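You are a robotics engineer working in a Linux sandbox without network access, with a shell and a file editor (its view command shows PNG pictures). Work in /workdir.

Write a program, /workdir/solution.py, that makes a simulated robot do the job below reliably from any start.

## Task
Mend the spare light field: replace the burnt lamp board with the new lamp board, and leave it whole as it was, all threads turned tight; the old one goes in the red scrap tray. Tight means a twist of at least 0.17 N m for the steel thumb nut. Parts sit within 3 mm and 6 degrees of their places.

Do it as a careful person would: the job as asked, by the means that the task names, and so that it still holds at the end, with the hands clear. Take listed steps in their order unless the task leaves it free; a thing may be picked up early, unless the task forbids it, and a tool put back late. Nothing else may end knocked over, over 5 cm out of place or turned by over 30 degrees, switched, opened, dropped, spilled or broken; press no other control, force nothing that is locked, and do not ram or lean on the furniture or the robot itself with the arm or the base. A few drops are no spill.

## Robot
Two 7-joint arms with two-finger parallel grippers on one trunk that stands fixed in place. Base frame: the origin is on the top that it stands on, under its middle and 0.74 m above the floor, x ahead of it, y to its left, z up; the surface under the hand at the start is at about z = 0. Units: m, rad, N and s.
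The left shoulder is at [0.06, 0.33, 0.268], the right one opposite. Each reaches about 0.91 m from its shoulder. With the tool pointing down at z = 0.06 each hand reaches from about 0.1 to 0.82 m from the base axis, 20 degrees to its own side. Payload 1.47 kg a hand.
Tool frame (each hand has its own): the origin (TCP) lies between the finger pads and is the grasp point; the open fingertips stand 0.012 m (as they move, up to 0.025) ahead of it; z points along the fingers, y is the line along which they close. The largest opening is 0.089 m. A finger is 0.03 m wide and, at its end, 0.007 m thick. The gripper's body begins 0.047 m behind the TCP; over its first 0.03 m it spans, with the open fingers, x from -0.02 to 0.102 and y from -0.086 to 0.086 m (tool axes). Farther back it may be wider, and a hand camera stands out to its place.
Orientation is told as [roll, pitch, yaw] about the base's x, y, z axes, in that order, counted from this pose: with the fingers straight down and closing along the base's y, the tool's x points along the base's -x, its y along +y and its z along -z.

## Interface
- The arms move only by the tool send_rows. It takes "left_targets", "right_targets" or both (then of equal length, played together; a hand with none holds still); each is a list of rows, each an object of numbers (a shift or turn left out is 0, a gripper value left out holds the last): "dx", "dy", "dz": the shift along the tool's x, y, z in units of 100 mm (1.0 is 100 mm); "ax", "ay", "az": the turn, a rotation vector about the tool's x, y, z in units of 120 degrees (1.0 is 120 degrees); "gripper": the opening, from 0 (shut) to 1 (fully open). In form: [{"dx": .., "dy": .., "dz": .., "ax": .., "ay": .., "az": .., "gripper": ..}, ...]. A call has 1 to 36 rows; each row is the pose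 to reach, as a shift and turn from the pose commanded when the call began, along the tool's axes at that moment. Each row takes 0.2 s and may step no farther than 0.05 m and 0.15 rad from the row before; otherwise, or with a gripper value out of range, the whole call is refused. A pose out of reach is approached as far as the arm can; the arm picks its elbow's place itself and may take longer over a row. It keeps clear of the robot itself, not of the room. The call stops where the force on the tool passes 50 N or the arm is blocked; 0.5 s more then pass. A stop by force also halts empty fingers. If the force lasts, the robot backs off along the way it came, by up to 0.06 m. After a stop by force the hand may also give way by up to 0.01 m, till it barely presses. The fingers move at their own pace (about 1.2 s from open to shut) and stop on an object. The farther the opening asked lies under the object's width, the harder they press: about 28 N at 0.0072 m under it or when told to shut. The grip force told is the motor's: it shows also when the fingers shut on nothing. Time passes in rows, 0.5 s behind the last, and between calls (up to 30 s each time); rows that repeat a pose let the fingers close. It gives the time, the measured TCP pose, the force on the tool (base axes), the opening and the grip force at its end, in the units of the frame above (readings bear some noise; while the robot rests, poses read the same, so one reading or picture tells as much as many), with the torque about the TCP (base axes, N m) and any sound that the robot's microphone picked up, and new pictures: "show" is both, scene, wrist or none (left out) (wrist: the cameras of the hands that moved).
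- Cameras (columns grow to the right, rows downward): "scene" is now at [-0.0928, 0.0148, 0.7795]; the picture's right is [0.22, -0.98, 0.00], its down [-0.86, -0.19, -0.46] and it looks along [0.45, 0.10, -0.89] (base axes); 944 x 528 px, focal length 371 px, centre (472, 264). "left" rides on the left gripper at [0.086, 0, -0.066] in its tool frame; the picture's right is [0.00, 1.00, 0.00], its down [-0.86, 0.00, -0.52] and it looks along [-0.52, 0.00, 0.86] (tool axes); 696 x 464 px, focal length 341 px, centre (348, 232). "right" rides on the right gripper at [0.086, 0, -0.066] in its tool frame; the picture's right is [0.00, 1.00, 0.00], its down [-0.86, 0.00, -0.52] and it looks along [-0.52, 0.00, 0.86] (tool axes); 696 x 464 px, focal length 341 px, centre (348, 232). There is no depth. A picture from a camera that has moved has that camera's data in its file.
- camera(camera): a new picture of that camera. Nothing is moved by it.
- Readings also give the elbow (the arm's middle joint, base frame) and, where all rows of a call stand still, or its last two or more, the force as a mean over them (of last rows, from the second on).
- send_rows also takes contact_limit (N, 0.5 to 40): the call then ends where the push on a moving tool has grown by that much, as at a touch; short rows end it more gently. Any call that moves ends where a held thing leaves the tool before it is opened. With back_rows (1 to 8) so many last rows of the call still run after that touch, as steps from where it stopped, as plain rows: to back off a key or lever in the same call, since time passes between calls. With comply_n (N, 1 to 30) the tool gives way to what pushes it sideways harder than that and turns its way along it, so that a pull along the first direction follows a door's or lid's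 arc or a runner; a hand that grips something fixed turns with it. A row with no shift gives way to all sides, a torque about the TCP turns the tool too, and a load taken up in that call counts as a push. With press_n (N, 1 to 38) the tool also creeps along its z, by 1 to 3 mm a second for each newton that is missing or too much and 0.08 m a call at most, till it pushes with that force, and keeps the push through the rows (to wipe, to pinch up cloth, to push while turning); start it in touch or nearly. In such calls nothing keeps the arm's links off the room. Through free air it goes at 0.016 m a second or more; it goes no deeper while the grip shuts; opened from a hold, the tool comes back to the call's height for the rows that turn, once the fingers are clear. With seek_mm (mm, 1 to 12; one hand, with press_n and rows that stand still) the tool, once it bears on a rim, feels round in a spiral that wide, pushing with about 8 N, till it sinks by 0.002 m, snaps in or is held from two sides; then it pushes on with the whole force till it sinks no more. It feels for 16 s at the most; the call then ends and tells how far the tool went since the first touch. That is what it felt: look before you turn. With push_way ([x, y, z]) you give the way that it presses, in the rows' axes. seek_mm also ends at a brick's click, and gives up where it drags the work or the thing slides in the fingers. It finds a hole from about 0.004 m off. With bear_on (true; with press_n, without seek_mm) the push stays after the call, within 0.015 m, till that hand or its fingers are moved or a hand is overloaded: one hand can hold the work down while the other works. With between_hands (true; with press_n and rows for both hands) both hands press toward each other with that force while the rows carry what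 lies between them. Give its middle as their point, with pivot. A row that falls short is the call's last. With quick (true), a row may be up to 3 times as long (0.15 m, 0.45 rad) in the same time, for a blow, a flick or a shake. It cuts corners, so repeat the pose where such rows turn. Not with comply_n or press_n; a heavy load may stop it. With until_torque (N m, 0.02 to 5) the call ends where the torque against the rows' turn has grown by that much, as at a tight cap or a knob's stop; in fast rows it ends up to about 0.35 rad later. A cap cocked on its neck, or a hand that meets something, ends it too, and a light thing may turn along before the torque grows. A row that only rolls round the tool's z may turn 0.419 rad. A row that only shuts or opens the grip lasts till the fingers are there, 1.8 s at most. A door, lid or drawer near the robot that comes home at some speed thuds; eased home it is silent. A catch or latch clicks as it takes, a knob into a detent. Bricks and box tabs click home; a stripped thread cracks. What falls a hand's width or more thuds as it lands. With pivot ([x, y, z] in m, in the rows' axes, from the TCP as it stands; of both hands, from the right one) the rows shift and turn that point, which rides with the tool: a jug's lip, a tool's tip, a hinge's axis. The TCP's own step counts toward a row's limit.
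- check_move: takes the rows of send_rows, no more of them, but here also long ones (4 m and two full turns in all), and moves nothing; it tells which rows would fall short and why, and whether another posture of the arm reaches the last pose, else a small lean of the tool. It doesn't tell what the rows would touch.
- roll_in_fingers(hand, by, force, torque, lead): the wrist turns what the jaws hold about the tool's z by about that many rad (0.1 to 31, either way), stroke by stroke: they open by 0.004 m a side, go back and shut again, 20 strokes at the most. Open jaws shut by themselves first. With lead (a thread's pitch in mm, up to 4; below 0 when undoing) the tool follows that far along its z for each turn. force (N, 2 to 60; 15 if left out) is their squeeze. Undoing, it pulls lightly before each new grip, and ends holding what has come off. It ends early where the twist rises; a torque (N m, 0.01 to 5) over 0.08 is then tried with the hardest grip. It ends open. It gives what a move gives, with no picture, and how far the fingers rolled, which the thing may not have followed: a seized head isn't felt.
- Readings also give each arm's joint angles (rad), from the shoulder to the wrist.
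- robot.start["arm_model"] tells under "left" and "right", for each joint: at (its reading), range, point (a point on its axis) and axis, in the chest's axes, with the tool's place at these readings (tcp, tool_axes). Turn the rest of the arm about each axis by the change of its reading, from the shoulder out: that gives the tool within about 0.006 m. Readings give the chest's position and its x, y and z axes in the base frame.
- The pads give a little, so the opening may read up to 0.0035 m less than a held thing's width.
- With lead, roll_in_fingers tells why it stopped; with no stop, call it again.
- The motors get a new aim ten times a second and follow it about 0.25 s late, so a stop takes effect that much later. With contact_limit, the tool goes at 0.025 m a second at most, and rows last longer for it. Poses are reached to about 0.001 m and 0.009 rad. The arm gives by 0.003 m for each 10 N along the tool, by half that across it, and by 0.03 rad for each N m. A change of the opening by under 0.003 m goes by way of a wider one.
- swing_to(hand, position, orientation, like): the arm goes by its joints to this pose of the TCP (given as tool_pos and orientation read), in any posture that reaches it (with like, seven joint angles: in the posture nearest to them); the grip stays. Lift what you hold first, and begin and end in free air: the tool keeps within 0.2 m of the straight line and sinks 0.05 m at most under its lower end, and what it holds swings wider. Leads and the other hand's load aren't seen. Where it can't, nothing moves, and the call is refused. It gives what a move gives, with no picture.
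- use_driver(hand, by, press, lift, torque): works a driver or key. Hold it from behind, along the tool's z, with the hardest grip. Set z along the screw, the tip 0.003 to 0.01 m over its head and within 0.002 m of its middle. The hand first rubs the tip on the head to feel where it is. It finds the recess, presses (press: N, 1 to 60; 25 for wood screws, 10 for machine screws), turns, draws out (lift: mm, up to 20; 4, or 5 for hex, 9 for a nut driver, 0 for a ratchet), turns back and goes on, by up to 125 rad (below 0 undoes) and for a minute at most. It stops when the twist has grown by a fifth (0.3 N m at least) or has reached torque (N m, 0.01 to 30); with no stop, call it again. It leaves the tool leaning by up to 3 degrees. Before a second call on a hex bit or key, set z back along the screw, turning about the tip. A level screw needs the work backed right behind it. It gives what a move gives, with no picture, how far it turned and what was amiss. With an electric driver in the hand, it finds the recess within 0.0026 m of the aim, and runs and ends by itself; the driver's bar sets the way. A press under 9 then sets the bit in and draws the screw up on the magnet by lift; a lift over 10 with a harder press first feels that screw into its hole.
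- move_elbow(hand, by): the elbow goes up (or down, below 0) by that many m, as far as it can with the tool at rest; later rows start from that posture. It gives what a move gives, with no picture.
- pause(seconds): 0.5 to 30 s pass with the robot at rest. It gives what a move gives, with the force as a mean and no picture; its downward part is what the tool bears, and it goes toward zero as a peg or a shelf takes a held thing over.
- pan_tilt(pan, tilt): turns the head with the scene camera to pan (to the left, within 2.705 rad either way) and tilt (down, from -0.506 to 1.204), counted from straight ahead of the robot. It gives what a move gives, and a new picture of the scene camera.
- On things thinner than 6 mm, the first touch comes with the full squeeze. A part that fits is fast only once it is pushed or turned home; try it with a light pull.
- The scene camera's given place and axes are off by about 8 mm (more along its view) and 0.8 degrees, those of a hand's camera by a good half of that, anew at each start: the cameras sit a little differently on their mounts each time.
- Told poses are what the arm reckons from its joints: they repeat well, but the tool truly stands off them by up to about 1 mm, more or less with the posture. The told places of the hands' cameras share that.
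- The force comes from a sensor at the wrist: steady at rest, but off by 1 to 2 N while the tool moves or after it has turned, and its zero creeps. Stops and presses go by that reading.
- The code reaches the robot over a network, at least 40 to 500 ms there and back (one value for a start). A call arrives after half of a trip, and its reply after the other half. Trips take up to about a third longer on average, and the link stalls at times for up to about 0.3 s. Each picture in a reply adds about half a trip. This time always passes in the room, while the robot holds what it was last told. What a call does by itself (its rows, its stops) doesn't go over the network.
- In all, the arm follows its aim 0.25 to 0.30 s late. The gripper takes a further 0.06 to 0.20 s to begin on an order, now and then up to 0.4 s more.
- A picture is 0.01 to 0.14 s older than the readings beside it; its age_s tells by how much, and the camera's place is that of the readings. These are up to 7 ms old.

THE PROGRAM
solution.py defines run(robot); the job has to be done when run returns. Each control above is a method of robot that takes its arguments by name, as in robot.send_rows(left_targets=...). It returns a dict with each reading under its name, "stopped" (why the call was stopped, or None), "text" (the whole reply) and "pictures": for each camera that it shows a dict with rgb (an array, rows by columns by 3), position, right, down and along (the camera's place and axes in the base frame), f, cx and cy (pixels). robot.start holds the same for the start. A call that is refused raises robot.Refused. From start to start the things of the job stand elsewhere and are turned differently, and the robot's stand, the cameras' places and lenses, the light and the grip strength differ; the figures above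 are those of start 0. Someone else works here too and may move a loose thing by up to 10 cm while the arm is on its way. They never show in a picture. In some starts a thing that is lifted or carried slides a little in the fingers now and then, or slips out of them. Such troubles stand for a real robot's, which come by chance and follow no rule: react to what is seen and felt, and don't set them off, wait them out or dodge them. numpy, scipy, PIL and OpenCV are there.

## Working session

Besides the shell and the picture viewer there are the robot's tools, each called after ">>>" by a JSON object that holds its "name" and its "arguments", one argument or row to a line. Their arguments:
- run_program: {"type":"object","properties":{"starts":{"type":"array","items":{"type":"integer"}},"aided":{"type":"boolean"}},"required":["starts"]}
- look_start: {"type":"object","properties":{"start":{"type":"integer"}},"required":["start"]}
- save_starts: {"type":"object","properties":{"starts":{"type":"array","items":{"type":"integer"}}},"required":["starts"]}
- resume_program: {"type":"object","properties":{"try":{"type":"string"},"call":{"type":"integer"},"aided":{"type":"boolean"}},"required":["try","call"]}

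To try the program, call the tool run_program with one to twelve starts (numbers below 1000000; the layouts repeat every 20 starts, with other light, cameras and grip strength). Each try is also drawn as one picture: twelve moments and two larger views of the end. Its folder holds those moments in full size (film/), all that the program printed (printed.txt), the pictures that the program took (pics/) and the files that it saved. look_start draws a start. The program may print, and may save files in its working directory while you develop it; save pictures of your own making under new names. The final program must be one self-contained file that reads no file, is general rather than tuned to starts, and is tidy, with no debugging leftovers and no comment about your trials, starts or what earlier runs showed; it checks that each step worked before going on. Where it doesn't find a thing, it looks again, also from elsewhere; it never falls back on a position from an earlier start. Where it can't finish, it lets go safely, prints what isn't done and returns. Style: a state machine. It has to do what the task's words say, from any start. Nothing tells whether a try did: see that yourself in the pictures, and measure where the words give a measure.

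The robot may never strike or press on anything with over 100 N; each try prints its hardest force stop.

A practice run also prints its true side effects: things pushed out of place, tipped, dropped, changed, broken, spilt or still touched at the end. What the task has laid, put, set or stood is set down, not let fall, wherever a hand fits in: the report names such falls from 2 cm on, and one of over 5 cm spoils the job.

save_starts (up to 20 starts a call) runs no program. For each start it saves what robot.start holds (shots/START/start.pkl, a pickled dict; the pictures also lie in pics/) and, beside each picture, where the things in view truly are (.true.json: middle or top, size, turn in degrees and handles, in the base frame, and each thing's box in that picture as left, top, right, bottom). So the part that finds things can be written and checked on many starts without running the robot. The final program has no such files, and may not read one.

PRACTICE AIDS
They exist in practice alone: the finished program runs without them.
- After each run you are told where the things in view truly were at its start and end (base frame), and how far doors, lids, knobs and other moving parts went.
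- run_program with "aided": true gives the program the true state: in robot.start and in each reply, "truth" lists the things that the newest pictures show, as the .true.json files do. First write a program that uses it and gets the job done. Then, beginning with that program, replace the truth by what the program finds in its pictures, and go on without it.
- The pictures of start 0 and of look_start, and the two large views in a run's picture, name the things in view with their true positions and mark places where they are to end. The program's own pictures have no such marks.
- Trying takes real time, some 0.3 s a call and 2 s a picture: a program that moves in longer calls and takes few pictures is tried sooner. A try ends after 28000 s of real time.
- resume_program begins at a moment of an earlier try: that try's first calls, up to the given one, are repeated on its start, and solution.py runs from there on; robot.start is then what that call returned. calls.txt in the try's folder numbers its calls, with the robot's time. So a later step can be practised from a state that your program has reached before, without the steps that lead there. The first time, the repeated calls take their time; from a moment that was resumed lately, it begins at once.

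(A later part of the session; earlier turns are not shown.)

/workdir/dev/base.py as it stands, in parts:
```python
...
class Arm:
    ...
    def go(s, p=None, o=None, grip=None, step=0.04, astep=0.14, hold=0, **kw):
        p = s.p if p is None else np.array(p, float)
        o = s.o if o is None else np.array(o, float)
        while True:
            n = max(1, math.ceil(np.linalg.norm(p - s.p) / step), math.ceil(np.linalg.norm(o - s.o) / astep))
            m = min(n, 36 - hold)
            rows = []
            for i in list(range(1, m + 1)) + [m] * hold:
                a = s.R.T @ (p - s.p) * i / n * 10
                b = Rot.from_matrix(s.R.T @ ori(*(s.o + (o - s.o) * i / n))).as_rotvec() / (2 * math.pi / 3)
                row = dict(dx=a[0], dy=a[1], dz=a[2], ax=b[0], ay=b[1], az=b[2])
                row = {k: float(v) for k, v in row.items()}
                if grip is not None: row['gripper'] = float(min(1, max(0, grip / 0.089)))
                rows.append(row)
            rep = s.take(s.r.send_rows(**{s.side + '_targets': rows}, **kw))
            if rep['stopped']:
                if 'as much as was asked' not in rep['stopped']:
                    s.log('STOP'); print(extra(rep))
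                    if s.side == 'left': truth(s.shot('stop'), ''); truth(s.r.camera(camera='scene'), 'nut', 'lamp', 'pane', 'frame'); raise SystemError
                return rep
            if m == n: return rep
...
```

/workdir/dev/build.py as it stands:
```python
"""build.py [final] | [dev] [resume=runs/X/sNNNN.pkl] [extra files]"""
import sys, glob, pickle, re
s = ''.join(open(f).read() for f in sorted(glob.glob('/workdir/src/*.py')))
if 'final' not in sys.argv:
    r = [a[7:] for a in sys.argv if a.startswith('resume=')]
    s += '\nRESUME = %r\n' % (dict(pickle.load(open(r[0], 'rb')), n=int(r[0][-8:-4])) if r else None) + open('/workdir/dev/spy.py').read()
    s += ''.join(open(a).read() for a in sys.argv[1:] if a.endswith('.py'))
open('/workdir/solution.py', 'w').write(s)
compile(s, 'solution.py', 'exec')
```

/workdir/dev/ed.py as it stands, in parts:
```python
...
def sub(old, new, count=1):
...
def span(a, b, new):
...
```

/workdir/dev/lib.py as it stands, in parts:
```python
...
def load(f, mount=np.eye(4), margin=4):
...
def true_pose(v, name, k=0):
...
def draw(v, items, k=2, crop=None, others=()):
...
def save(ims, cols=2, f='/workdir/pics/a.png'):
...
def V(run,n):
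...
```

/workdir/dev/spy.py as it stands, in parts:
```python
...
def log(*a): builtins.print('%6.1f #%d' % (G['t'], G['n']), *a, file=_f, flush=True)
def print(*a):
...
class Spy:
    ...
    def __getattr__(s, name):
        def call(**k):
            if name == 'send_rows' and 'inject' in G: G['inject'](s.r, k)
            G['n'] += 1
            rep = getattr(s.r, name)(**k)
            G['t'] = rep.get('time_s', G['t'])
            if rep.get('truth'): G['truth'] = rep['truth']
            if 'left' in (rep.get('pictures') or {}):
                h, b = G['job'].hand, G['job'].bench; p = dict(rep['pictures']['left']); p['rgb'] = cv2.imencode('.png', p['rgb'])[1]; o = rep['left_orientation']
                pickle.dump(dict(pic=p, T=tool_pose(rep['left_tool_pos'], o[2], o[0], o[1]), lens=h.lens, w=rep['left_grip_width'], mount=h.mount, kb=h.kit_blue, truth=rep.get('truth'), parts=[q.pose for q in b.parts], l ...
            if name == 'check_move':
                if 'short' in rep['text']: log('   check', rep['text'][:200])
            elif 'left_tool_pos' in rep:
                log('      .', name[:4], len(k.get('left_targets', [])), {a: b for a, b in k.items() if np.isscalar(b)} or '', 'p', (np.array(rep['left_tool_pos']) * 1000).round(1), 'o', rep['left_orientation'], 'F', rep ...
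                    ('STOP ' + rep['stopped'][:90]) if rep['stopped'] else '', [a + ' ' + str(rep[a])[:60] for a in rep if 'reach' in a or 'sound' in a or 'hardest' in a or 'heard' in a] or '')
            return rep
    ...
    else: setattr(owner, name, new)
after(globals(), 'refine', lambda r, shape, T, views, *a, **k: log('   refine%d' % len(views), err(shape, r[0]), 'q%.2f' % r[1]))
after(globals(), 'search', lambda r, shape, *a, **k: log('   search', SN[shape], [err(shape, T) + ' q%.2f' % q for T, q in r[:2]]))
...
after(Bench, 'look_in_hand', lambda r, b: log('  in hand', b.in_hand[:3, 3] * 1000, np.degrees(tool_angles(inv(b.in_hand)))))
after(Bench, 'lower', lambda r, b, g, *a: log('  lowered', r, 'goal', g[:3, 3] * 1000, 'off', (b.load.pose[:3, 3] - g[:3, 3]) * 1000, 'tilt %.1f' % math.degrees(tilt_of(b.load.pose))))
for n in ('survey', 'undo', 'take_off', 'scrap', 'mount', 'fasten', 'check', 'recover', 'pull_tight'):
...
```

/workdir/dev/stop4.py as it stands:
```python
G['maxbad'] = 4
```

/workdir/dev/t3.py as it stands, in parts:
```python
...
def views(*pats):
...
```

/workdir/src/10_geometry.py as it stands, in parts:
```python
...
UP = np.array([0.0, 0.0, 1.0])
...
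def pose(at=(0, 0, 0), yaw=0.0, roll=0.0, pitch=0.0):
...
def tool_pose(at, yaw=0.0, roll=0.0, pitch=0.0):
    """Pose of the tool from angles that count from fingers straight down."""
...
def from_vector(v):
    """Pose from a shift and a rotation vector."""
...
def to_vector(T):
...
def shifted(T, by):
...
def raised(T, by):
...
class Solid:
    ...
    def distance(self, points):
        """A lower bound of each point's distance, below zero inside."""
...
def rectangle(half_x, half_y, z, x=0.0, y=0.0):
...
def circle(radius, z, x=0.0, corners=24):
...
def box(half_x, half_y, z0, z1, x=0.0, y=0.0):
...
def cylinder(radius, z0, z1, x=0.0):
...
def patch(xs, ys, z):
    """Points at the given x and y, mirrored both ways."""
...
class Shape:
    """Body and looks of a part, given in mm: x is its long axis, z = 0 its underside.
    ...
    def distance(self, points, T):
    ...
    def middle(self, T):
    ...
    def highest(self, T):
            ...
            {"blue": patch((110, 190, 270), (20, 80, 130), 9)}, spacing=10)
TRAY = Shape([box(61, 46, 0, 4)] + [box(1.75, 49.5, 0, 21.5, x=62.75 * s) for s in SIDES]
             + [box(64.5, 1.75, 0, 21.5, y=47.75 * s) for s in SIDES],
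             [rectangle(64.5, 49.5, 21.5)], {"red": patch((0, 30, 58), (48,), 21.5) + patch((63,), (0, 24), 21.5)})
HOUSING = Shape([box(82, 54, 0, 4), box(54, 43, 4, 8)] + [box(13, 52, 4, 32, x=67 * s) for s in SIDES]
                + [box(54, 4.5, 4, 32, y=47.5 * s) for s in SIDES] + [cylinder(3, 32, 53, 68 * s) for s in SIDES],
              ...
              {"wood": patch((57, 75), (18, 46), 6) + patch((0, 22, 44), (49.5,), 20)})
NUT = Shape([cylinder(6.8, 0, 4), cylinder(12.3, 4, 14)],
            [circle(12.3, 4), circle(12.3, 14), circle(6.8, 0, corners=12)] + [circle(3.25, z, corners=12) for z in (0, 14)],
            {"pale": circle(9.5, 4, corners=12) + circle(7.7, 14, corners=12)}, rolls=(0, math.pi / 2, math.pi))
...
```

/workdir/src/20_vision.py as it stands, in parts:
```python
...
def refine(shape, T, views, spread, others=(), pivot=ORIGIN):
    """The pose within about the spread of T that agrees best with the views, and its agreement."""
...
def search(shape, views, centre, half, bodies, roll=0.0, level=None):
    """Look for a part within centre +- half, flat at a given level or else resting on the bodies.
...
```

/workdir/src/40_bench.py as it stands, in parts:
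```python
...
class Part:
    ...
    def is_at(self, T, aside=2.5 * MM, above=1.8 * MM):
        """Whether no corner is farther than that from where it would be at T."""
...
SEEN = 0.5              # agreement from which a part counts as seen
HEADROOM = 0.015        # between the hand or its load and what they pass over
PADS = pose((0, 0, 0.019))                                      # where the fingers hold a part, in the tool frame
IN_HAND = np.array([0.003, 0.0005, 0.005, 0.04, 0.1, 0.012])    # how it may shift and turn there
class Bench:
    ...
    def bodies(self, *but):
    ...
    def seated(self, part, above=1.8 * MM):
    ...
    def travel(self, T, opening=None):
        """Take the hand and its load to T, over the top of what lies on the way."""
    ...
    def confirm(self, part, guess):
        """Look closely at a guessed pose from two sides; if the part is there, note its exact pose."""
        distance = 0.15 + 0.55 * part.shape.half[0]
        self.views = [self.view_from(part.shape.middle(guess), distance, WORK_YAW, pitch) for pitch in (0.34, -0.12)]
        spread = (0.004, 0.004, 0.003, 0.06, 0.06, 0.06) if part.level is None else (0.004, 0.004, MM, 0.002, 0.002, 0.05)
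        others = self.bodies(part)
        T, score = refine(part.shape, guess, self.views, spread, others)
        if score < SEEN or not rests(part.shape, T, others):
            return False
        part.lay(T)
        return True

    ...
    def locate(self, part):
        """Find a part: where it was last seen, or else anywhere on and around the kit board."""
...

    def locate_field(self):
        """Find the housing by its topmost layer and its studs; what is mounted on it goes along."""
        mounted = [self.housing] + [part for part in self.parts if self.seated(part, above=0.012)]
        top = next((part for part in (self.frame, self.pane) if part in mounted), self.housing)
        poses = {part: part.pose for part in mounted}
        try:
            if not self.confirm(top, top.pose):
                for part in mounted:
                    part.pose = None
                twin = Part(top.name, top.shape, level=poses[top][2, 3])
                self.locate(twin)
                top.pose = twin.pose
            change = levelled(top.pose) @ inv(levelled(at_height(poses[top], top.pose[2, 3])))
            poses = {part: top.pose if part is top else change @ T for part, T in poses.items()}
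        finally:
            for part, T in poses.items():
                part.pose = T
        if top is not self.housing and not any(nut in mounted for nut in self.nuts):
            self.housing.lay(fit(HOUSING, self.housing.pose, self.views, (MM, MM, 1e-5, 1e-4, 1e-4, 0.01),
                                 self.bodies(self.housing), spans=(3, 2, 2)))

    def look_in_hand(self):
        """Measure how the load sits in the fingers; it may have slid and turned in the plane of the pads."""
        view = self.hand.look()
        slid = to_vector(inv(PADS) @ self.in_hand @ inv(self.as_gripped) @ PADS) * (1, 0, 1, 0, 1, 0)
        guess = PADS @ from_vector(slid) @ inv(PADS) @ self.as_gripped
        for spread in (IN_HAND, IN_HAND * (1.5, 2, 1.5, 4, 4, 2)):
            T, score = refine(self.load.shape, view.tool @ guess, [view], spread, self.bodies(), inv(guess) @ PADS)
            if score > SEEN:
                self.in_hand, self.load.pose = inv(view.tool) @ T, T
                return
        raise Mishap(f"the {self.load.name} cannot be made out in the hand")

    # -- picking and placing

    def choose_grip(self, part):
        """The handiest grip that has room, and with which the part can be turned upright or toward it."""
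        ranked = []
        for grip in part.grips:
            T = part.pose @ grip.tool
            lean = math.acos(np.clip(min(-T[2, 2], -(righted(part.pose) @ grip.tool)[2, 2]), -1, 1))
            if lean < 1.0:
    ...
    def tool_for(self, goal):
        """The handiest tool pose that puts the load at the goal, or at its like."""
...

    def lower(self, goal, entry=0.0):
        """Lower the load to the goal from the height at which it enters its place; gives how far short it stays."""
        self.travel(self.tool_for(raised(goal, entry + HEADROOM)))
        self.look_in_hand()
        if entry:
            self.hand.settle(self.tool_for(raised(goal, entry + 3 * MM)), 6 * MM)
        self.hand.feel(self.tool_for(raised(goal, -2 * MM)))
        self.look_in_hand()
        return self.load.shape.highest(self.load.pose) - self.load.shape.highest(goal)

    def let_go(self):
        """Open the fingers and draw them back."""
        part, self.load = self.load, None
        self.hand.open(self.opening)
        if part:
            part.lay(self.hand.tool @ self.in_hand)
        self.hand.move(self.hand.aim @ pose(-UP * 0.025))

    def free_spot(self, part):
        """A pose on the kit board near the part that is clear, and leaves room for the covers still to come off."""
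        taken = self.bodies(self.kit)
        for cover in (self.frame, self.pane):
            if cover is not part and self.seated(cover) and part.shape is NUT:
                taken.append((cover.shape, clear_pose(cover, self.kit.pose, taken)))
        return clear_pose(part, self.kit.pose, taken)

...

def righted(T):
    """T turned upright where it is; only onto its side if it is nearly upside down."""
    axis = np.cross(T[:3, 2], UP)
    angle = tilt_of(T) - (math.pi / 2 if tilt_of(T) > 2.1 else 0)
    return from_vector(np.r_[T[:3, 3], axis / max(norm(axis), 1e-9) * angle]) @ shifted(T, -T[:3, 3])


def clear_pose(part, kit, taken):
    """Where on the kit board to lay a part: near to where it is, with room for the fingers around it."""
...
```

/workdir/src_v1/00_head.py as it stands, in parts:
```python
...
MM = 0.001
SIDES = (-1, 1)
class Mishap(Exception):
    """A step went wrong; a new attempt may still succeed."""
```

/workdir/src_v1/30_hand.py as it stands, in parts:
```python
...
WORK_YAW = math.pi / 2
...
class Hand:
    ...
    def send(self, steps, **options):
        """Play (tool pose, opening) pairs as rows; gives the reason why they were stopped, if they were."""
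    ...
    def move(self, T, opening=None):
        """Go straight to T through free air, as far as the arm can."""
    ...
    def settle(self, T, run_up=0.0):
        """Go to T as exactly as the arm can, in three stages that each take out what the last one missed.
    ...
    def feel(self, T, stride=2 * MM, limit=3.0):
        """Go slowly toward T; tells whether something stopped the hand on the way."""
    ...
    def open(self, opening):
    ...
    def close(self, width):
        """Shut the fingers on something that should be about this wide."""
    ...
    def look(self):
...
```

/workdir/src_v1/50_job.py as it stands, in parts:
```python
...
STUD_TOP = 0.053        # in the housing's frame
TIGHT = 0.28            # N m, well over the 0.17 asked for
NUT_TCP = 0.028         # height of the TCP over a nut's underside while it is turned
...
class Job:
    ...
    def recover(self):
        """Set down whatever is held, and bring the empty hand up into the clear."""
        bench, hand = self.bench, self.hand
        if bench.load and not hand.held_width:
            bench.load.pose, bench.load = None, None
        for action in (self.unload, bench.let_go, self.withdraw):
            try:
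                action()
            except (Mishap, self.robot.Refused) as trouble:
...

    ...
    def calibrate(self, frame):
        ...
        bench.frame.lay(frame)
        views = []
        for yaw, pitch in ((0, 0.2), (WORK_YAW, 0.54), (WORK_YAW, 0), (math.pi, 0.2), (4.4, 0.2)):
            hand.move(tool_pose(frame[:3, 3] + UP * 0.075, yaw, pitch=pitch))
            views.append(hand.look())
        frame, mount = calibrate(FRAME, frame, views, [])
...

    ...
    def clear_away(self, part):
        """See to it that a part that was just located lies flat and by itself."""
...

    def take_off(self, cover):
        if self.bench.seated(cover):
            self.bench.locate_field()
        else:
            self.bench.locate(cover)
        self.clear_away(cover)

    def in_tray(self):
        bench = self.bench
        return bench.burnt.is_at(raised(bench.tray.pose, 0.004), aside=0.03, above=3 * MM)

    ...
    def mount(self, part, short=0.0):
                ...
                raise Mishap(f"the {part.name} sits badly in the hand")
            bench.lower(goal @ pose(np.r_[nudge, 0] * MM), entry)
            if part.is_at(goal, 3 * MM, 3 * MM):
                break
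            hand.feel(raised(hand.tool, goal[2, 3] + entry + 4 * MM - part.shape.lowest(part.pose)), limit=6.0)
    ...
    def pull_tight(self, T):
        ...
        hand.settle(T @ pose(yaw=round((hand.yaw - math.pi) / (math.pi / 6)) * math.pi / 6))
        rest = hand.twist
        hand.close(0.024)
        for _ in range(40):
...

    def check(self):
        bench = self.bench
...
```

```bash
cd /workdir && python - <<'E'
exec(open('/workdir/dev/lib.py').read())
ims=[]
for run,n in (('012_start0',159),('012_start0',161),('012_start10',158)):
    v=V(run,n); T=true_pose(v,'red scrap'); print([t for t in v.truth if 'red scrap' in t['name']][0]['size'],T[:3,3])
    ims.append(draw(v,[(TRAY,T)],2,(210,10,490,310)))
save(ims,3)
E
cat dev/t3.py
```

```text
[0.13, 0.1, 0.022] [ 0.23 -0.15  0.01]
[0.13, 0.1, 0.022] [ 0.23 -0.15  0.01]
[0.13, 0.1, 0.022] [ 0.28 -0.26  0.01]
__name__='x'; exec(open('/workdir/dev/t2.py').read())
M=pickle.load(open('/workdir/dev/mounts.pkl','rb'))
def views(*pats):
    out=[]
    for p in pats:
        for f in sorted(glob.glob('/workdir/runs/'+p)):
            s=int(f.split('start')[1].split('/')[0])
            if s in M: out.append(load(f,M[s]))
    return out
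def dims(shape,name,vs,span=4,hold=None,free=0.002):
    rows={}
    for v in vs:
      for k in range(2):
        T=true_pose(v,name,k)
        if T is None: continue
        P=fit(shape,T,[v],[free,free,0.0002,.002,.002,.03],spans=(5,3,2,2))
        i,p,n,o=match_edges(v,shape,P,[],span)
        keep=np.isfinite(o)&uncrowded(p,n) if len(i) else []
        for j,q,nn,oo in zip(i[keep],p[keep],n[keep],o[keep]):
            X=shape.points[j]; t=shape.tangents[j]
            if abs(t[0])>.9999: key=('y',round(abs(X[1])*1000,1),round(X[2]*1000,1)); d=np.array([0,np.sign(X[1]),0])
            elif abs(t[1])>.9999: key=('x',round(abs(X[0])*1000,1),round(X[2]*1000,1)); d=np.array([np.sign(X[0]),0,0])
            else:
                d=np.cross(t,UP); c=np.array([0.068*np.sign(X[0]) if abs(X[0])>.05 else 0,0]); key=('r',round(norm(X[:2]-c)*1000,1),round(X[2]*1000,1))
            J=[(v.project(apply(P,X+e*1e-4))-q)@nn/0.1 for e in (d,UP)]
            rows.setdefault(key,[]).append(J+[oo])
    print(name,len(vs))
    for key,r in sorted(rows.items()):
        r=np.array(r); x=np.array([np.median(r[:,2]/r[:,0]),0])
        for it in range(10):
            w=1/(1+((r[:,:2]@x-r[:,2])/0.3)**2); x=np.linalg.solve(r[:,:2].T*w@r[:,:2]+np.eye(2)*0.3,r[:,:2].T@(w*r[:,2]))
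        print('  ',key[0],float(key[1]),float(key[2]),'->',np.array(key[1:])+x,len(r),round(np.median(np.abs(r[:,:2]@x-r[:,2])),2))
```

View /workdir/pics/a.png

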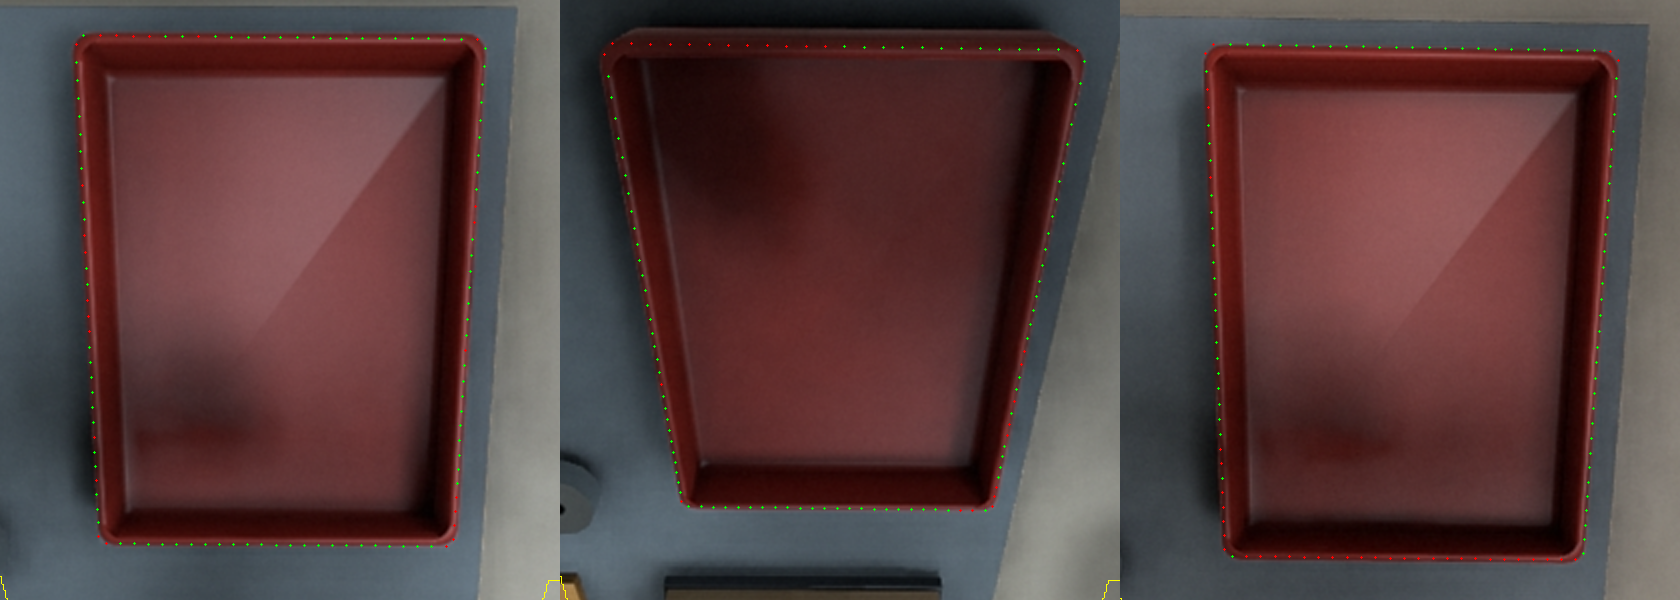

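```bash
cd /workdir && python - <<'E'
exec(open('dev/ed.py').read())
span('TRAY = Shape(', 'HOUSING = Shape', '''TRAY = Shape([box(61, 46, 0, 4)] + [box(2, 50, 0, 21, x=63 * s) for s in SIDES]
             + [box(65, 2, 0, 21, y=48 * s) for s in SIDES],
             [rectangle(65, 50, 21)], {"red": patch((0, 30, 58), (48,), 21) + patch((63,), (0, 24), 21)})
''')
sub("cylinder(12.3, 4, 14)","cylinder(12.4, 4, 14)")
sub("[circle(12.3, 4), circle(12.3, 14),","[circle(12.4, 14), circle(12.4, 4),")
sub("        spread = (0.004, 0.004, 0.003, 0.06, 0.06, 0.06) if part.level is None else (0.004, 0.004, MM, 0.002, 0.002, 0.05)\n",
    "        spread = (0.004, 0.004, 0.003, 0.06, 0.06, 0.06) if part.level is None else (0.004, 0.004, 1e-4, MM, MM, 0.05)\n")
span("    def look_in_hand(self):", "    # -- picking and placing", '''    def look_in_hand(self):
        """Measure how the load sits in the fingers; it may have slid and turned in the plane of the pads."""
        view = self.hand.look()
        slid = to_vector(inv(PADS) @ self.in_hand @ inv(self.as_gripped) @ PADS) * (1, 0, 1, 0, 1, 0)
        guess = PADS @ from_vector(slid) @ inv(PADS) @ self.as_gripped
        for spread in (IN_HAND, IN_HAND * (1.5, 2, 1.5, 4, 4, 2)):
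            T, score = refine(self.load.shape, view.tool @ guess, [view], spread, self.bodies(), inv(guess) @ PADS)
            if score > SEEN:
                break
        if score < 0.8 * SEEN:
            raise Mishap(f"the {self.load.name} cannot be made out in the hand")
        if self.load.shape is NUT:
            T = along_sight(T, view, view.tool @ self.as_gripped)
        self.in_hand, self.load.pose = inv(view.tool) @ T, T

''')
sub('''def righted(T):''','''def along_sight(T, view, gripped):
    """A held nut's pose, moved a little along the line of sight to where the pads took it.

    One picture tells the direction of so small a thing far better than its distance.
    """
    sight, across = NUT.middle(T) - view.camera[:3, 3], view.tool[:3, 0]
    off = (NUT.middle(gripped) - NUT.middle(T)) @ across
    return shifted(T, sight * off / (sight @ across)) if abs(off) < 1.8 * MM else T


def righted(T):''')
span("    def lower(self, goal, entry=0.0):","    def let_go(self):",'''    def lower(self, goal, entry=0.0):
        """Lower the load to the goal from the height at which it enters its place; gives how far short it stays."""
        hand, shape = self.hand, self.load.shape
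        self.travel(self.tool_for(raised(goal, entry + HEADROOM)))
        self.look_in_hand()
        if entry:
            hand.settle(self.tool_for(raised(goal, entry + 3 * MM)), 6 * MM)
        end = self.tool_for(raised(goal, -2 * MM))
        if hand.feel(end) and hand.tool[2, 3] > end[2, 3] + 4.5 * MM:
            hand.feel(end, limit=6.0)
        self.look_in_hand()
        return shape.highest(self.load.pose) - shape.highest(goal)

''')
span("    def free_spot(self, part):","def along_sight",'''    def free_spot(self, part, blocked=()):
        """A pose on the kit board near the part that is clear, and leaves room for the covers still to come off."""
        taken = self.bodies(self.kit) + [(part.shape, T) for T in blocked]
        for cover in (self.frame, self.pane):
            if cover is not part and self.seated(cover) and part.shape is NUT:
                taken.append((cover.shape, clear_pose(cover, self.kit.pose, taken)))
        return clear_pose(part, self.kit.pose, taken)

    def put_aside(self):
        """Set the load down on a free spot of the kit board, or on another one if something is in the way there."""
        blocked = []
        while len(blocked) < 3:
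            spot = self.free_spot(self.load, blocked)
            if self.lower(spot) < 2.7 * MM:
                break
            blocked.append(spot)
        self.let_go()


''')
sub('''    def locate_field(self):''','''    def review(self):
        """Find the loose parts again, since someone may have moved them."""
        for part in self.parts:
            if part.grips and not self.seated(part, above=0.012):
                self.locate(part)

    def locate_field(self):''')
sub('''        bench, hand = self.bench, self.hand
        bench.locate_field()
        bench.locate(nut)
''','''        bench, hand = self.bench, self.hand
        bench.review()
        bench.locate_field()
        bench.locate(nut)
''')
span("    def take_off(self, cover):","    def in_tray",'''    def take_off(self, cover):
        bench = self.bench
        bench.review()
        if bench.seated(cover):
            bench.locate_field()
        else:
            bench.locate(cover)
        self.clear_away(cover)

''')
sub('''        for yaw, pitch in ((0, 0.2), (WORK_YAW, 0.54), (WORK_YAW, 0), (math.pi, 0.2), (4.4, 0.2)):
            hand.move(tool_pose(frame[:3, 3] + UP * 0.075, yaw, pitch=pitch))
''','''        for ahead, yaw, pitch in ((0, 0, 0.2), (0.085, WORK_YAW, 0.2), (0, WORK_YAW, 0.54), (0, WORK_YAW, 0),
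                                  (0.085, math.pi, 0), (0, math.pi, 0.2), (0.06, 4.4, 0.2)):
            hand.move(tool_pose(frame[:3, 3] + (ahead, 0, 0.075), yaw, pitch=pitch))
''')
sub('''            bench.lower(goal @ pose(np.r_[nudge, 0] * MM), entry)
            if part.is_at(goal, 3 * MM, 3 * MM):
''','''            bench.lower(goal @ pose(np.r_[nudge, 0] * MM), entry)
            if part.is_at(goal, 3.5 * MM, max(3 * MM, entry - 9 * MM)):
''')
span('''        rest = hand.twist
''','''    def check(self):''','''        rest, most = hand.twist, 0.0
        hand.close(0.024)
        for _ in range(25):
            hand.send([(hand.aim @ pose(yaw=0.05), None)])
            most = max(most, hand.twist - rest)
            if most >= FIRM_TWIST:
                break
        if most < LEAST_TWIST:
            raise Mishap("the fingers slip before the nut is tight")

''')
sub("TIGHT = 0.28            # N m, well over the 0.17 asked for","FIRM_TWIST = 0.28       # N m to which a nut is turned\nLEAST_TWIST = 0.22      # the 0.17 N m asked for, and the wrist sensor's error on top")
sub("'q', np.round(rep['left_joint angles'], 1),","'q', np.round(rep['left_joint angles'], 1), 'el', rep['left_elbow'],")
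sub("lambda r, shape, T, views, *a, **k: log('   refine%d'","lambda r, shape, T, views, *a, **k: len(a) > 1 and log('   refine%d'")
sub("log('  lowered', r, 'goal'","log('  lowered %.1f' % (r * 1000), 'goal'")
E
grep -n "for ahead" -A3 src/50_job.py
```

```text
141:        for ahead, yaw, pitch in ((0, 0, 0.2), (0.085, WORK_YAW, 0.2), (0, WORK_YAW, 0.54), (0, WORK_YAW, 0),
142-                                  (0.085, math.pi, 0), (0, math.pi, 0.2), (0.06, 4.4, 0.2)):
143-            hand.move(tool_pose(frame[:3, 3] + (ahead, 0, 0.075), yaw, pitch=pitch))
144-            views.append(hand.look())
```

```bash
cd /workdir && python - <<'E'
exec(open('dev/ed.py').read())
span("        for ahead, yaw, pitch in","            views.append(hand.look())",'''        for yaw, pitch, aside in ((0, 0.2, -0.06), (0, 0.2, 0.06), (WORK_YAW, 0.54, 0), (WORK_YAW, 0.1, -0.08),
                                  (WORK_YAW, 0, 0), (math.pi, 0.2, 0), (4.4, 0.2, 0)):
            hand.move(tool_pose(frame[:3, 3] + UP * 0.075, yaw, pitch=pitch) @ pose((0, aside, 0)))
''')
sub("            blocked.append(spot)\n","            blocked.append(spot)\n            self.hand.move(raised(self.hand.aim, 0.035))\n")
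sub('''        while len(blocked) < 3:
            spot = self.free_spot(self.load, blocked)
            if self.lower(spot) < 2.7 * MM:
                break
''','''        while True:
            spot = self.free_spot(self.load, blocked)
            if self.lower(spot) < 2.7 * MM or len(blocked) == 2:
                break
''')
E
echo "G['maxbad'] = 6" > dev/stop4.py; python dev/build.py dev dev/stop4.py
cat > dev/sum.py <<'E'
"""sum.py runprefix : short summary of each run"""
import sys,glob,re,numpy as np
for d in sorted(glob.glob('/workdir/runs/%s_*'%sys.argv[1]),key=lambda s:int(s.split('start')[1].split('_')[0])):
    L=open(d+'/log.txt').read().splitlines(); st=''; out=[]; el=[]; tz=[]; q=[]; F=0; z0=None
    for l in L:
        if 'STATE' in l:
            st=l.split('STATE')[1].strip()
            if st.startswith('mount'): out.append('|'+st.split()[1][:3])
            if st=='pull_tight': tz.append(0)
        if '      . ' in l:
            el.append(eval(re.search(r' el (\[[^]]*\])',l)[1])); F=max(F,np.linalg.norm(eval(re.search(r' F (\[[^]]*\])',l)[1])))
            if st=='pull_tight': tz[-1]=max(tz[-1],float(re.search(r'Tz (\S+)',l)[1]))
        if 'reached' in l and 'cost' in l: z0=None
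        if 'in hand [' in l:
            z=np.array(re.search(r'in hand \[([^]]*)\]',l)[1].split(),float)
            if z0 is not None and np.linalg.norm(z-z0)>2.5: out.append('slid%s%s'%(l.split()[1],(z-z0).round().astype(int)))
            z0=z
        if 'lowered' in l and (st.startswith('mount') or float(l.split('lowered')[1].split()[0])>2.2): out.append('%.0f'%float(l.split('lowered')[1].split()[0]))
        if 'refine' in l: q.append((float(l.split(' q')[-1]),l.split()[3]+l.split()[1]))
        if 'PRINT' in l and 'Done:' not in l: out.append('<%s %s>'%(l.split()[1],l.split(':',1)[-1].strip()[:60]))
        if 'NOT CONF' in l: out.append('NC'+l.split()[1])
    print(d.split('/')[-1],L[-1].split()[0],'el %.2f'%np.min(el,0)[2],'F%.0f'%F,'tz',tz,'q',sorted(q)[:2],' '.join(out))
E
```

```text
(no output)
```

>>> {"name": "run_program", "arguments": {
  "starts": [1,4,5,6,7,8,9,11,12,13,14,15],
  "aided": true
}}

```text
start 1: the program ran to its end; ended at 920 s after 491 calls; force stops 0; side effects: none; picture: runs/013_start1/film.png
truly, at the start (base frame, m): light field housing middle [0.238, 0.045, 0.036], turned -90.0 degrees; new lamp board middle [0.396, 0.262, 0.018], turned -112.0 degrees; opal pane middle [0.238, 0.045, 0.049], turned -90.0 degrees; wooden field frame middle [0.238, 0.045, 0.054], turned -90.0 degrees; steel thumb nut middle [0.238, 0.113, 0.057], turned -90.0 degrees; steel thumb nut middle [0.238, -0.023, 0.057], turned -90.0 degrees; scrap tray top [0.225, -0.155, 0.013], turned 90.0 degrees; light field leaflet middle [0.562, -0.002, 0.133], turned -92.0 degrees; repair kit board middle [0.3, 0.045, 0.005], turned -90.0 degrees; red scrap tray middle [0.225, -0.155, 0.02], turned -90.0 degrees
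truly, at the end (base frame, m): light field housing middle [0.237, 0.046, 0.036], turned -90.0 degrees; opal pane middle [0.237, 0.046, 0.049], turned -90.0 degrees; wooden field frame middle [0.237, 0.046, 0.054], turned -90.0 degrees; steel thumb nut middle [0.237, 0.114, 0.057], turned -170.0 degrees; steel thumb nut middle [0.237, -0.022, 0.057], turned -106.0 degrees; burnt lamp board middle [0.225, -0.155, 0.022], turned -90.0 degrees; scrap tray top [0.225, -0.155, 0.013], turned 90.0 degrees; repair kit board middle [0.3, 0.045, 0.005], turned -90.0 degrees; light field leaflet middle [0.562, -0.002, 0.133], turned -92.0 degrees; red scrap tray middle [0.225, -0.155, 0.02], turned -90.0 degrees
Done: the light field is closed with the new lamp board, and the burnt one lies in the scrap tray.

start 4: the program ran to its end; ended at 1111 s after 482 calls; force stops 0; side effects: none; picture: runs/013_start4/film.png
truly, at the start (base frame, m): light field housing middle [0.238, 0.045, 0.036], turned -90.0 degrees; new lamp board middle [0.389, 0.125, 0.018], turned -104.0 degrees; opal pane middle [0.238, 0.045, 0.049], turned -90.0 degrees; wooden field frame middle [0.238, 0.045, 0.054], turned -90.0 degrees; steel thumb nut middle [0.238, 0.113, 0.057], turned -90.0 degrees; steel thumb nut middle [0.238, -0.023, 0.057], turned -90.0 degrees; scrap tray top [0.225, -0.155, 0.013], turned 90.0 degrees; light field leaflet middle [0.57, 0.019, 0.133], turned -87.0 degrees; red scrap tray middle [0.225, -0.155, 0.02], turned -90.0 degrees; repair kit board middle [0.3, 0.045, 0.005], turned -90.0 degrees
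truly, at the end (base frame, m): light field housing middle [0.238, 0.045, 0.036], turned -90.0 degrees; opal pane middle [0.238, 0.046, 0.049], turned -89.0 degrees; wooden field frame middle [0.238, 0.045, 0.054], turned -90.0 degrees; steel thumb nut middle [0.237, 0.113, 0.057], turned 178.0 degrees; steel thumb nut middle [0.238, -0.023, 0.057], turned -148.0 degrees; burnt lamp board middle [0.226, -0.155, 0.022], turned -90.0 degrees; scrap tray top [0.225, -0.155, 0.013], turned 90.0 degrees; repair kit board middle [0.3, 0.045, 0.005], turned -90.0 degrees; light field leaflet middle [0.57, 0.019, 0.133], turned -87.0 degrees; red scrap tray middle [0.225, -0.155, 0.02], turned -90.0 degrees
Done: the light field is closed with the new lamp board, and the burnt one lies in the scrap tray.

start 5: the program ran to its end; ended at 1110 s after 499 calls; force stops 0; side effects: none; picture: runs/013_start5/film.png
truly, at the start (base frame, m): light field housing middle [0.288, 0.095, 0.036], turned -90.0 degrees; new lamp board middle [0.438, 0.249, 0.018], turned 69.0 degrees; opal pane middle [0.288, 0.095, 0.049], turned -90.0 degrees; wooden field frame middle [0.288, 0.095, 0.054], turned -90.0 degrees; steel thumb nut middle [0.288, 0.163, 0.057], turned -90.0 degrees; steel thumb nut middle [0.288, 0.027, 0.057], turned -90.0 degrees; scrap tray top [0.275, -0.105, 0.013], turned 90.0 degrees; light field leaflet middle [0.628, 0.129, 0.133], turned -90.0 degrees; red scrap tray middle [0.275, -0.105, 0.02], turned -90.0 degrees; repair kit board middle [0.35, 0.095, 0.005], turned -90.0 degrees
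truly, at the end (base frame, m): light field housing middle [0.288, 0.095, 0.036], turned -90.0 degrees; opal pane middle [0.288, 0.094, 0.049], turned -90.0 degrees; wooden field frame middle [0.288, 0.094, 0.054], turned -90.0 degrees; steel thumb nut middle [0.288, 0.163, 0.057], turned -152.0 degrees; steel thumb nut middle [0.288, 0.027, 0.057], turned -155.0 degrees; burnt lamp board middle [0.275, -0.106, 0.022], turned -90.0 degrees; scrap tray top [0.275, -0.105, 0.013], turned 90.0 degrees; repair kit board middle [0.35, 0.095, 0.005], turned -90.0 degrees; light field leaflet middle [0.628, 0.129, 0.133], turned -90.0 degrees; red scrap tray middle [0.275, -0.105, 0.02], turned -90.0 degrees
Could not put the pane back yet: the pane is no longer where it was
Done: the light field is closed with the new lamp board, and the burnt one lies in the scrap tray.

start 6: the program ran to its end; ended at 928 s after 514 calls; force stops 0; side effects: none; picture: runs/013_start6/film.png
truly, at the start (base frame, m): light field housing middle [0.238, 0.045, 0.036], turned -90.0 degrees; new lamp board middle [0.394, 0.328, 0.018], turned -78.0 degrees; opal pane middle [0.238, 0.045, 0.049], turned -90.0 degrees; wooden field frame middle [0.238, 0.045, 0.054], turned -90.0 degrees; steel thumb nut middle [0.238, 0.113, 0.057], turned -90.0 degrees; steel thumb nut middle [0.238, -0.023, 0.057], turned -90.0 degrees; scrap tray top [0.225, -0.155, 0.013], turned 90.0 degrees; light field leaflet middle [0.582, 0.018, 0.133], turned -90.0 degrees; repair kit board middle [0.3, 0.045, 0.005], turned -90.0 degrees; red scrap tray middle [0.225, -0.155, 0.02], turned -90.0 degrees
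truly, at the end (base frame, m): light field housing middle [0.238, 0.045, 0.036], turned -90.0 degrees; opal pane middle [0.239, 0.046, 0.049], turned -90.0 degrees; wooden field frame middle [0.238, 0.045, 0.054], turned -90.0 degrees; steel thumb nut middle [0.238, 0.113, 0.057], turned 179.0 degrees; steel thumb nut middle [0.238, -0.023, 0.057], turned -169.0 degrees; burnt lamp board middle [0.226, -0.155, 0.022], turned -90.0 degrees; scrap tray top [0.225, -0.155, 0.013], turned 90.0 degrees; repair kit board middle [0.3, 0.045, 0.005], turned -90.0 degrees; light field leaflet middle [0.582, 0.018, 0.133], turned -90.0 degrees; red scrap tray middle [0.225, -0.155, 0.02], turned -90.0 degrees
Could not fit the new lamp board yet: the new lamp board is no longer where it was
Done: the light field is closed with the new lamp board, and the burnt one lies in the scrap tray.

start 7: the program ran to its end; ended at 939 s after 487 calls; force stops 0; side effects: none; picture: runs/013_start7/film.png
truly, at the start (base frame, m): light field housing middle [0.238, 0.045, 0.036], turned -90.0 degrees; new lamp board middle [0.386, 0.025, 0.018], turned 101.0 degrees; opal pane middle [0.238, 0.045, 0.049], turned -90.0 degrees; wooden field frame middle [0.238, 0.045, 0.054], turned -90.0 degrees; steel thumb nut middle [0.238, 0.113, 0.057], turned -90.0 degrees; steel thumb nut middle [0.238, -0.023, 0.057], turned -90.0 degrees; scrap tray top [0.225, -0.155, 0.013], turned 90.0 degrees; light field leaflet middle [0.573, 0.021, 0.133], turned -91.0 degrees; repair kit board middle [0.3, 0.045, 0.005], turned -90.0 degrees; red scrap tray middle [0.225, -0.155, 0.02], turned -90.0 degrees
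truly, at the end (base frame, m): light field housing middle [0.237, 0.046, 0.036], turned -91.0 degrees; opal pane middle [0.236, 0.046, 0.049], turned -91.0 degrees; wooden field frame middle [0.237, 0.045, 0.054], turned -91.0 degrees; steel thumb nut middle [0.238, 0.114, 0.057], turned 125.0 degrees; steel thumb nut middle [0.236, -0.022, 0.057], turned 153.0 degrees; burnt lamp board middle [0.225, -0.154, 0.022], turned -90.0 degrees; scrap tray top [0.225, -0.155, 0.013], turned 90.0 degrees; repair kit board middle [0.3, 0.045, 0.005], turned -90.0 degrees; light field leaflet middle [0.573, 0.021, 0.133], turned -91.0 degrees; red scrap tray middle [0.225, -0.155, 0.02], turned -90.0 degrees
Done: the light field is closed with the new lamp board, and the burnt one lies in the scrap tray.

start 8: the program ran to its end; ended at 1021 s after 522 calls; force stops 0; side effects: none; picture: runs/013_start8/film.png
truly, at the start (base frame, m): light field housing middle [0.288, 0.095, 0.036], turned -90.0 degrees; new lamp board middle [0.43, 0.295, 0.018], turned -90.0 degrees; opal pane middle [0.288, 0.095, 0.049], turned -90.0 degrees; wooden field frame middle [0.288, 0.095, 0.054], turned -90.0 degrees; steel thumb nut middle [0.288, 0.163, 0.057], turned -90.0 degrees; steel thumb nut middle [0.288, 0.027, 0.057], turned -90.0 degrees; scrap tray top [0.275, -0.105, 0.013], turned 90.0 degrees; red scrap tray middle [0.275, -0.105, 0.02], turned -90.0 degrees; light field leaflet middle [0.605, 0.095, 0.133], turned -90.0 degrees; repair kit board middle [0.35, 0.095, 0.005], turned -90.0 degrees
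truly, at the end (base frame, m): light field housing middle [0.288, 0.095, 0.036], turned -90.0 degrees; opal pane middle [0.288, 0.095, 0.049], turned -90.0 degrees; wooden field frame middle [0.288, 0.095, 0.054], turned -90.0 degrees; steel thumb nut middle [0.288, 0.163, 0.057], turned -162.0 degrees; steel thumb nut middle [0.288, 0.027, 0.057], turned -151.0 degrees; burnt lamp board middle [0.276, -0.108, 0.022], turned -90.0 degrees; scrap tray top [0.275, -0.105, 0.013], turned 90.0 degrees; repair kit board middle [0.35, 0.095, 0.005], turned -90.0 degrees; light field leaflet middle [0.605, 0.095, 0.133], turned -90.0 degrees; red scrap tray middle [0.275, -0.105, 0.02], turned -90.0 degrees
Could not turn the second thumb nut tight yet: the thumb nut is no longer where it was
Done: the light field is closed with the new lamp board, and the burnt one lies in the scrap tray.

start 9: the program ran to its end; ended at 894 s after 494 calls; force stops 0; side effects: none; picture: runs/013_start9/film.png
truly, at the start (base frame, m): light field housing middle [0.238, 0.045, 0.036], turned -90.0 degrees; new lamp board middle [0.4, 0.263, 0.018], turned -91.0 degrees; opal pane middle [0.238, 0.045, 0.049], turned -90.0 degrees; wooden field frame middle [0.238, 0.045, 0.054], turned -90.0 degrees; steel thumb nut middle [0.238, 0.113, 0.057], turned -90.0 degrees; steel thumb nut middle [0.238, -0.023, 0.057], turned -90.0 degrees; scrap tray top [0.225, -0.155, 0.013], turned 90.0 degrees; light field leaflet middle [0.554, 0.004, 0.133], turned -90.0 degrees; red scrap tray middle [0.225, -0.155, 0.02], turned -90.0 degrees; repair kit board middle [0.3, 0.045, 0.005], turned -90.0 degrees
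truly, at the end (base frame, m): light field housing middle [0.238, 0.046, 0.036], turned -90.0 degrees; opal pane middle [0.239, 0.046, 0.049], turned -90.0 degrees; wooden field frame middle [0.239, 0.046, 0.054], turned -91.0 degrees; steel thumb nut middle [0.239, 0.114, 0.057], turned -161.0 degrees; steel thumb nut middle [0.238, -0.022, 0.057], turned -173.0 degrees; burnt lamp board middle [0.226, -0.155, 0.022], turned -90.0 degrees; scrap tray top [0.225, -0.155, 0.013], turned 90.0 degrees; repair kit board middle [0.3, 0.045, 0.005], turned -90.0 degrees; light field leaflet middle [0.555, 0.004, 0.133], turned -90.0 degrees; red scrap tray middle [0.225, -0.155, 0.02], turned -90.0 degrees
Done: the light field is closed with the new lamp board, and the burnt one lies in the scrap tray.

start 11: the program ran to its end; ended at 780 s after 441 calls; force stops 0; side effects: frame nut is still touched; picture: runs/013_start11/film.png
truly, at the start (base frame, m): light field housing middle [0.224, 0.048, 0.036], turned -90.0 degrees; new lamp board middle [0.391, 0.109, 0.018], turned -94.0 degrees; opal pane middle [0.224, 0.048, 0.049], turned -90.0 degrees; wooden field frame middle [0.224, 0.048, 0.054], turned -90.0 degrees; steel thumb nut middle [0.224, 0.116, 0.057], turned -90.0 degrees; steel thumb nut middle [0.225, -0.02, 0.057], turned -90.0 degrees; scrap tray top [0.212, -0.152, 0.013], turned 90.0 degrees; light field leaflet middle [0.568, 0.179, 0.133], turned -86.0 degrees; repair kit board middle [0.286, 0.049, 0.005], turned -90.0 degrees; red scrap tray middle [0.212, -0.152, 0.02], turned -90.0 degrees
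truly, at the end (base frame, m): light field housing middle [0.224, 0.049, 0.036], turned -89.0 degrees; new lamp board middle [0.391, 0.109, 0.018], turned -94.0 degrees; opal pane middle [0.224, 0.049, 0.049], turned -89.0 degrees; wooden field frame middle [0.224, 0.049, 0.054], turned -89.0 degrees; steel thumb nut middle [0.33, 0.199, 0.206], turned 119.0 degrees; steel thumb nut middle [0.306, -0.163, 0.016], turned -150.0 degrees; scrap tray top [0.212, -0.152, 0.013], turned 90.0 degrees; repair kit board middle [0.286, 0.049, 0.005], turned -90.0 degrees; light field leaflet middle [0.586, 0.174, 0.133], turned -90.0 degrees; red scrap tray middle [0.212, -0.152, 0.02], turned -90.0 degrees; green cloth middle [0.208, 0.582, 0.019], its own corners [[0.246, 0.64, 0.001], [0.308, 0.605, 0.003], [0.142, 0.559, 0.001], [0.177, 0.652, 0.003]], 24% lying open
Could not undo the second thumb nut yet: the part slipped out of the fingers
Could not undo the second thumb nut yet: the thumb nut is nowhere to be seen
Could not undo the second thumb nut yet: the thumb nut is nowhere to be seen
Could not undo the second thumb nut yet: the thumb nut is nowhere to be seen
Could not undo the second thumb nut yet: there is no way to grip the thumb nut
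Could not undo the second thumb nut yet: a move was stopped in row 3 (left hand): the arm was blocked (hand on something outside); the commanded pose is now the measured one
dev stop

start 12: the program ran to its end; ended at 902 s after 493 calls; force stops 0; side effects: none; picture: runs/013_start12/film.png
truly, at the start (base frame, m): light field housing middle [0.288, 0.095, 0.036], turned -90.0 degrees; new lamp board middle [0.433, 0.146, 0.018], turned 8.0 degrees; opal pane middle [0.288, 0.095, 0.049], turned -90.0 degrees; wooden field frame middle [0.288, 0.095, 0.054], turned -90.0 degrees; steel thumb nut middle [0.288, 0.163, 0.057], turned -90.0 degrees; steel thumb nut middle [0.288, 0.027, 0.057], turned -90.0 degrees; scrap tray top [0.275, -0.105, 0.013], turned 90.0 degrees; red scrap tray middle [0.275, -0.105, 0.02], turned -90.0 degrees; repair kit board middle [0.35, 0.095, 0.005], turned -90.0 degrees; light field leaflet middle [0.621, 0.106, 0.133], turned -93.0 degrees
truly, at the end (base frame, m): light field housing middle [0.287, 0.095, 0.036], turned -90.0 degrees; opal pane middle [0.287, 0.095, 0.049], turned -90.0 degrees; wooden field frame middle [0.287, 0.095, 0.054], turned -90.0 degrees; steel thumb nut middle [0.287, 0.163, 0.057], turned 178.0 degrees; steel thumb nut middle [0.287, 0.027, 0.057], turned -105.0 degrees; burnt lamp board middle [0.275, -0.105, 0.022], turned -90.0 degrees; scrap tray top [0.275, -0.105, 0.013], turned 90.0 degrees; repair kit board middle [0.35, 0.095, 0.005], turned -90.0 degrees; light field leaflet middle [0.621, 0.106, 0.133], turned -93.0 degrees; red scrap tray middle [0.275, -0.105, 0.02], turned -90.0 degrees
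Done: the light field is closed with the new lamp board, and the burnt one lies in the scrap tray.

start 13: the program ran to its end; ended at 964 s after 483 calls; force stops 0; side effects: none; picture: runs/013_start13/film.png
truly, at the start (base frame, m): light field housing middle [0.238, -0.005, 0.036], turned -90.0 degrees; new lamp board middle [0.386, 0.118, 0.018], turned -96.0 degrees; opal pane middle [0.238, -0.005, 0.049], turned -90.0 degrees; wooden field frame middle [0.238, -0.005, 0.054], turned -90.0 degrees; steel thumb nut middle [0.238, 0.063, 0.057], turned -90.0 degrees; steel thumb nut middle [0.238, -0.073, 0.057], turned -90.0 degrees; scrap tray top [0.225, -0.205, 0.013], turned 90.0 degrees; light field leaflet middle [0.556, 0.009, 0.133], turned -91.0 degrees; repair kit board middle [0.3, -0.005, 0.005], turned -90.0 degrees; red scrap tray middle [0.225, -0.205, 0.02], turned -90.0 degrees
truly, at the end (base frame, m): light field housing middle [0.238, -0.004, 0.036], turned -90.0 degrees; opal pane middle [0.239, -0.004, 0.049], turned -90.0 degrees; wooden field frame middle [0.239, -0.005, 0.054], turned -90.0 degrees; steel thumb nut middle [0.239, 0.064, 0.057], turned 175.0 degrees; steel thumb nut middle [0.238, -0.072, 0.057], turned -175.0 degrees; burnt lamp board middle [0.225, -0.204, 0.022], turned -90.0 degrees; scrap tray top [0.225, -0.205, 0.013], turned 90.0 degrees; repair kit board middle [0.3, -0.005, 0.005], turned -90.0 degrees; light field leaflet middle [0.556, 0.009, 0.133], turned -91.0 degrees; red scrap tray middle [0.225, -0.205, 0.02], turned -90.0 degrees
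Done: the light field is closed with the new lamp board, and the burnt one lies in the scrap tray.

start 14: the program ran to its end; ended at 1141 s after 554 calls; force stops 0; side effects: none; picture: runs/013_start14/film.png
truly, at the start (base frame, m): light field housing middle [0.226, -0.004, 0.036], turned -89.0 degrees; new lamp board middle [0.395, 0.295, 0.016], turned -89.0 degrees; opal pane middle [0.226, -0.004, 0.049], turned -89.0 degrees; wooden field frame middle [0.226, -0.004, 0.054], turned -89.0 degrees; steel thumb nut middle [0.225, 0.064, 0.057], turned -89.0 degrees; steel thumb nut middle [0.226, -0.072, 0.057], turned -89.0 degrees; scrap tray top [0.215, -0.204, 0.013], turned 91.0 degrees; light field leaflet middle [0.546, -0.017, 0.133], turned -91.0 degrees; repair kit board middle [0.288, -0.003, 0.005], turned -89.0 degrees; red scrap tray middle [0.215, -0.204, 0.02], turned -89.0 degrees; calculator middle [0.575, -0.625, 0.01], turned -82.0 degrees
truly, at the end (base frame, m): light field housing middle [0.225, -0.004, 0.036], turned -90.0 degrees; opal pane middle [0.225, -0.004, 0.049], turned -90.0 degrees; wooden field frame middle [0.226, -0.004, 0.054], turned -90.0 degrees; steel thumb nut middle [0.224, 0.064, 0.057], turned -158.0 degrees; steel thumb nut middle [0.225, -0.072, 0.057], turned -61.0 degrees; burnt lamp board middle [0.215, -0.203, 0.022], turned -89.0 degrees; scrap tray top [0.214, -0.204, 0.013], turned 91.0 degrees; repair kit board middle [0.288, -0.003, 0.005], turned -89.0 degrees; light field leaflet middle [0.546, -0.017, 0.133], turned -91.0 degrees; red scrap tray middle [0.214, -0.204, 0.02], turned -89.0 degrees
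Could not undo the first thumb nut yet: the part slipped out of the fingers
Could not turn the first thumb nut tight yet: the fingers slip before the nut is tight
Done: the light field is closed with the new lamp board, and the burnt one lies in the scrap tray.

start 15: the program ran to its end; ended at 873 s after 488 calls; force stops 0; side effects: none; picture: runs/013_start15/film.png
truly, at the start (base frame, m): light field housing middle [0.288, -0.055, 0.036], turned -90.0 degrees; new lamp board middle [0.448, 0.21, 0.018], turned -115.0 degrees; opal pane middle [0.288, -0.055, 0.049], turned -90.0 degrees; wooden field frame middle [0.288, -0.055, 0.054], turned -90.0 degrees; steel thumb nut middle [0.288, 0.013, 0.057], turned -90.0 degrees; steel thumb nut middle [0.288, -0.123, 0.057], turned -90.0 degrees; scrap tray top [0.275, -0.255, 0.013], turned 90.0 degrees; repair kit board middle [0.35, -0.055, 0.005], turned -90.0 degrees; red scrap tray middle [0.275, -0.255, 0.02], turned -90.0 degrees; light field leaflet middle [0.622, -0.038, 0.133], turned -92.0 degrees
truly, at the end (base frame, m): light field housing middle [0.287, -0.054, 0.036], turned -90.0 degrees; opal pane middle [0.287, -0.054, 0.049], turned -90.0 degrees; wooden field frame middle [0.288, -0.054, 0.054], turned -90.0 degrees; steel thumb nut middle [0.288, 0.014, 0.057], turned 175.0 degrees; steel thumb nut middle [0.287, -0.122, 0.057], turned 179.0 degrees; burnt lamp board middle [0.275, -0.256, 0.022], turned -90.0 degrees; scrap tray top [0.275, -0.255, 0.013], turned 90.0 degrees; repair kit board middle [0.35, -0.055, 0.005], turned -90.0 degrees; light field leaflet middle [0.622, -0.038, 0.133], turned -92.0 degrees; red scrap tray middle [0.275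, -0.255, 0.02], turned -90.0 degrees
Done: the light field is closed with the new lamp board, and the burnt one lies in the scrap tray.
```

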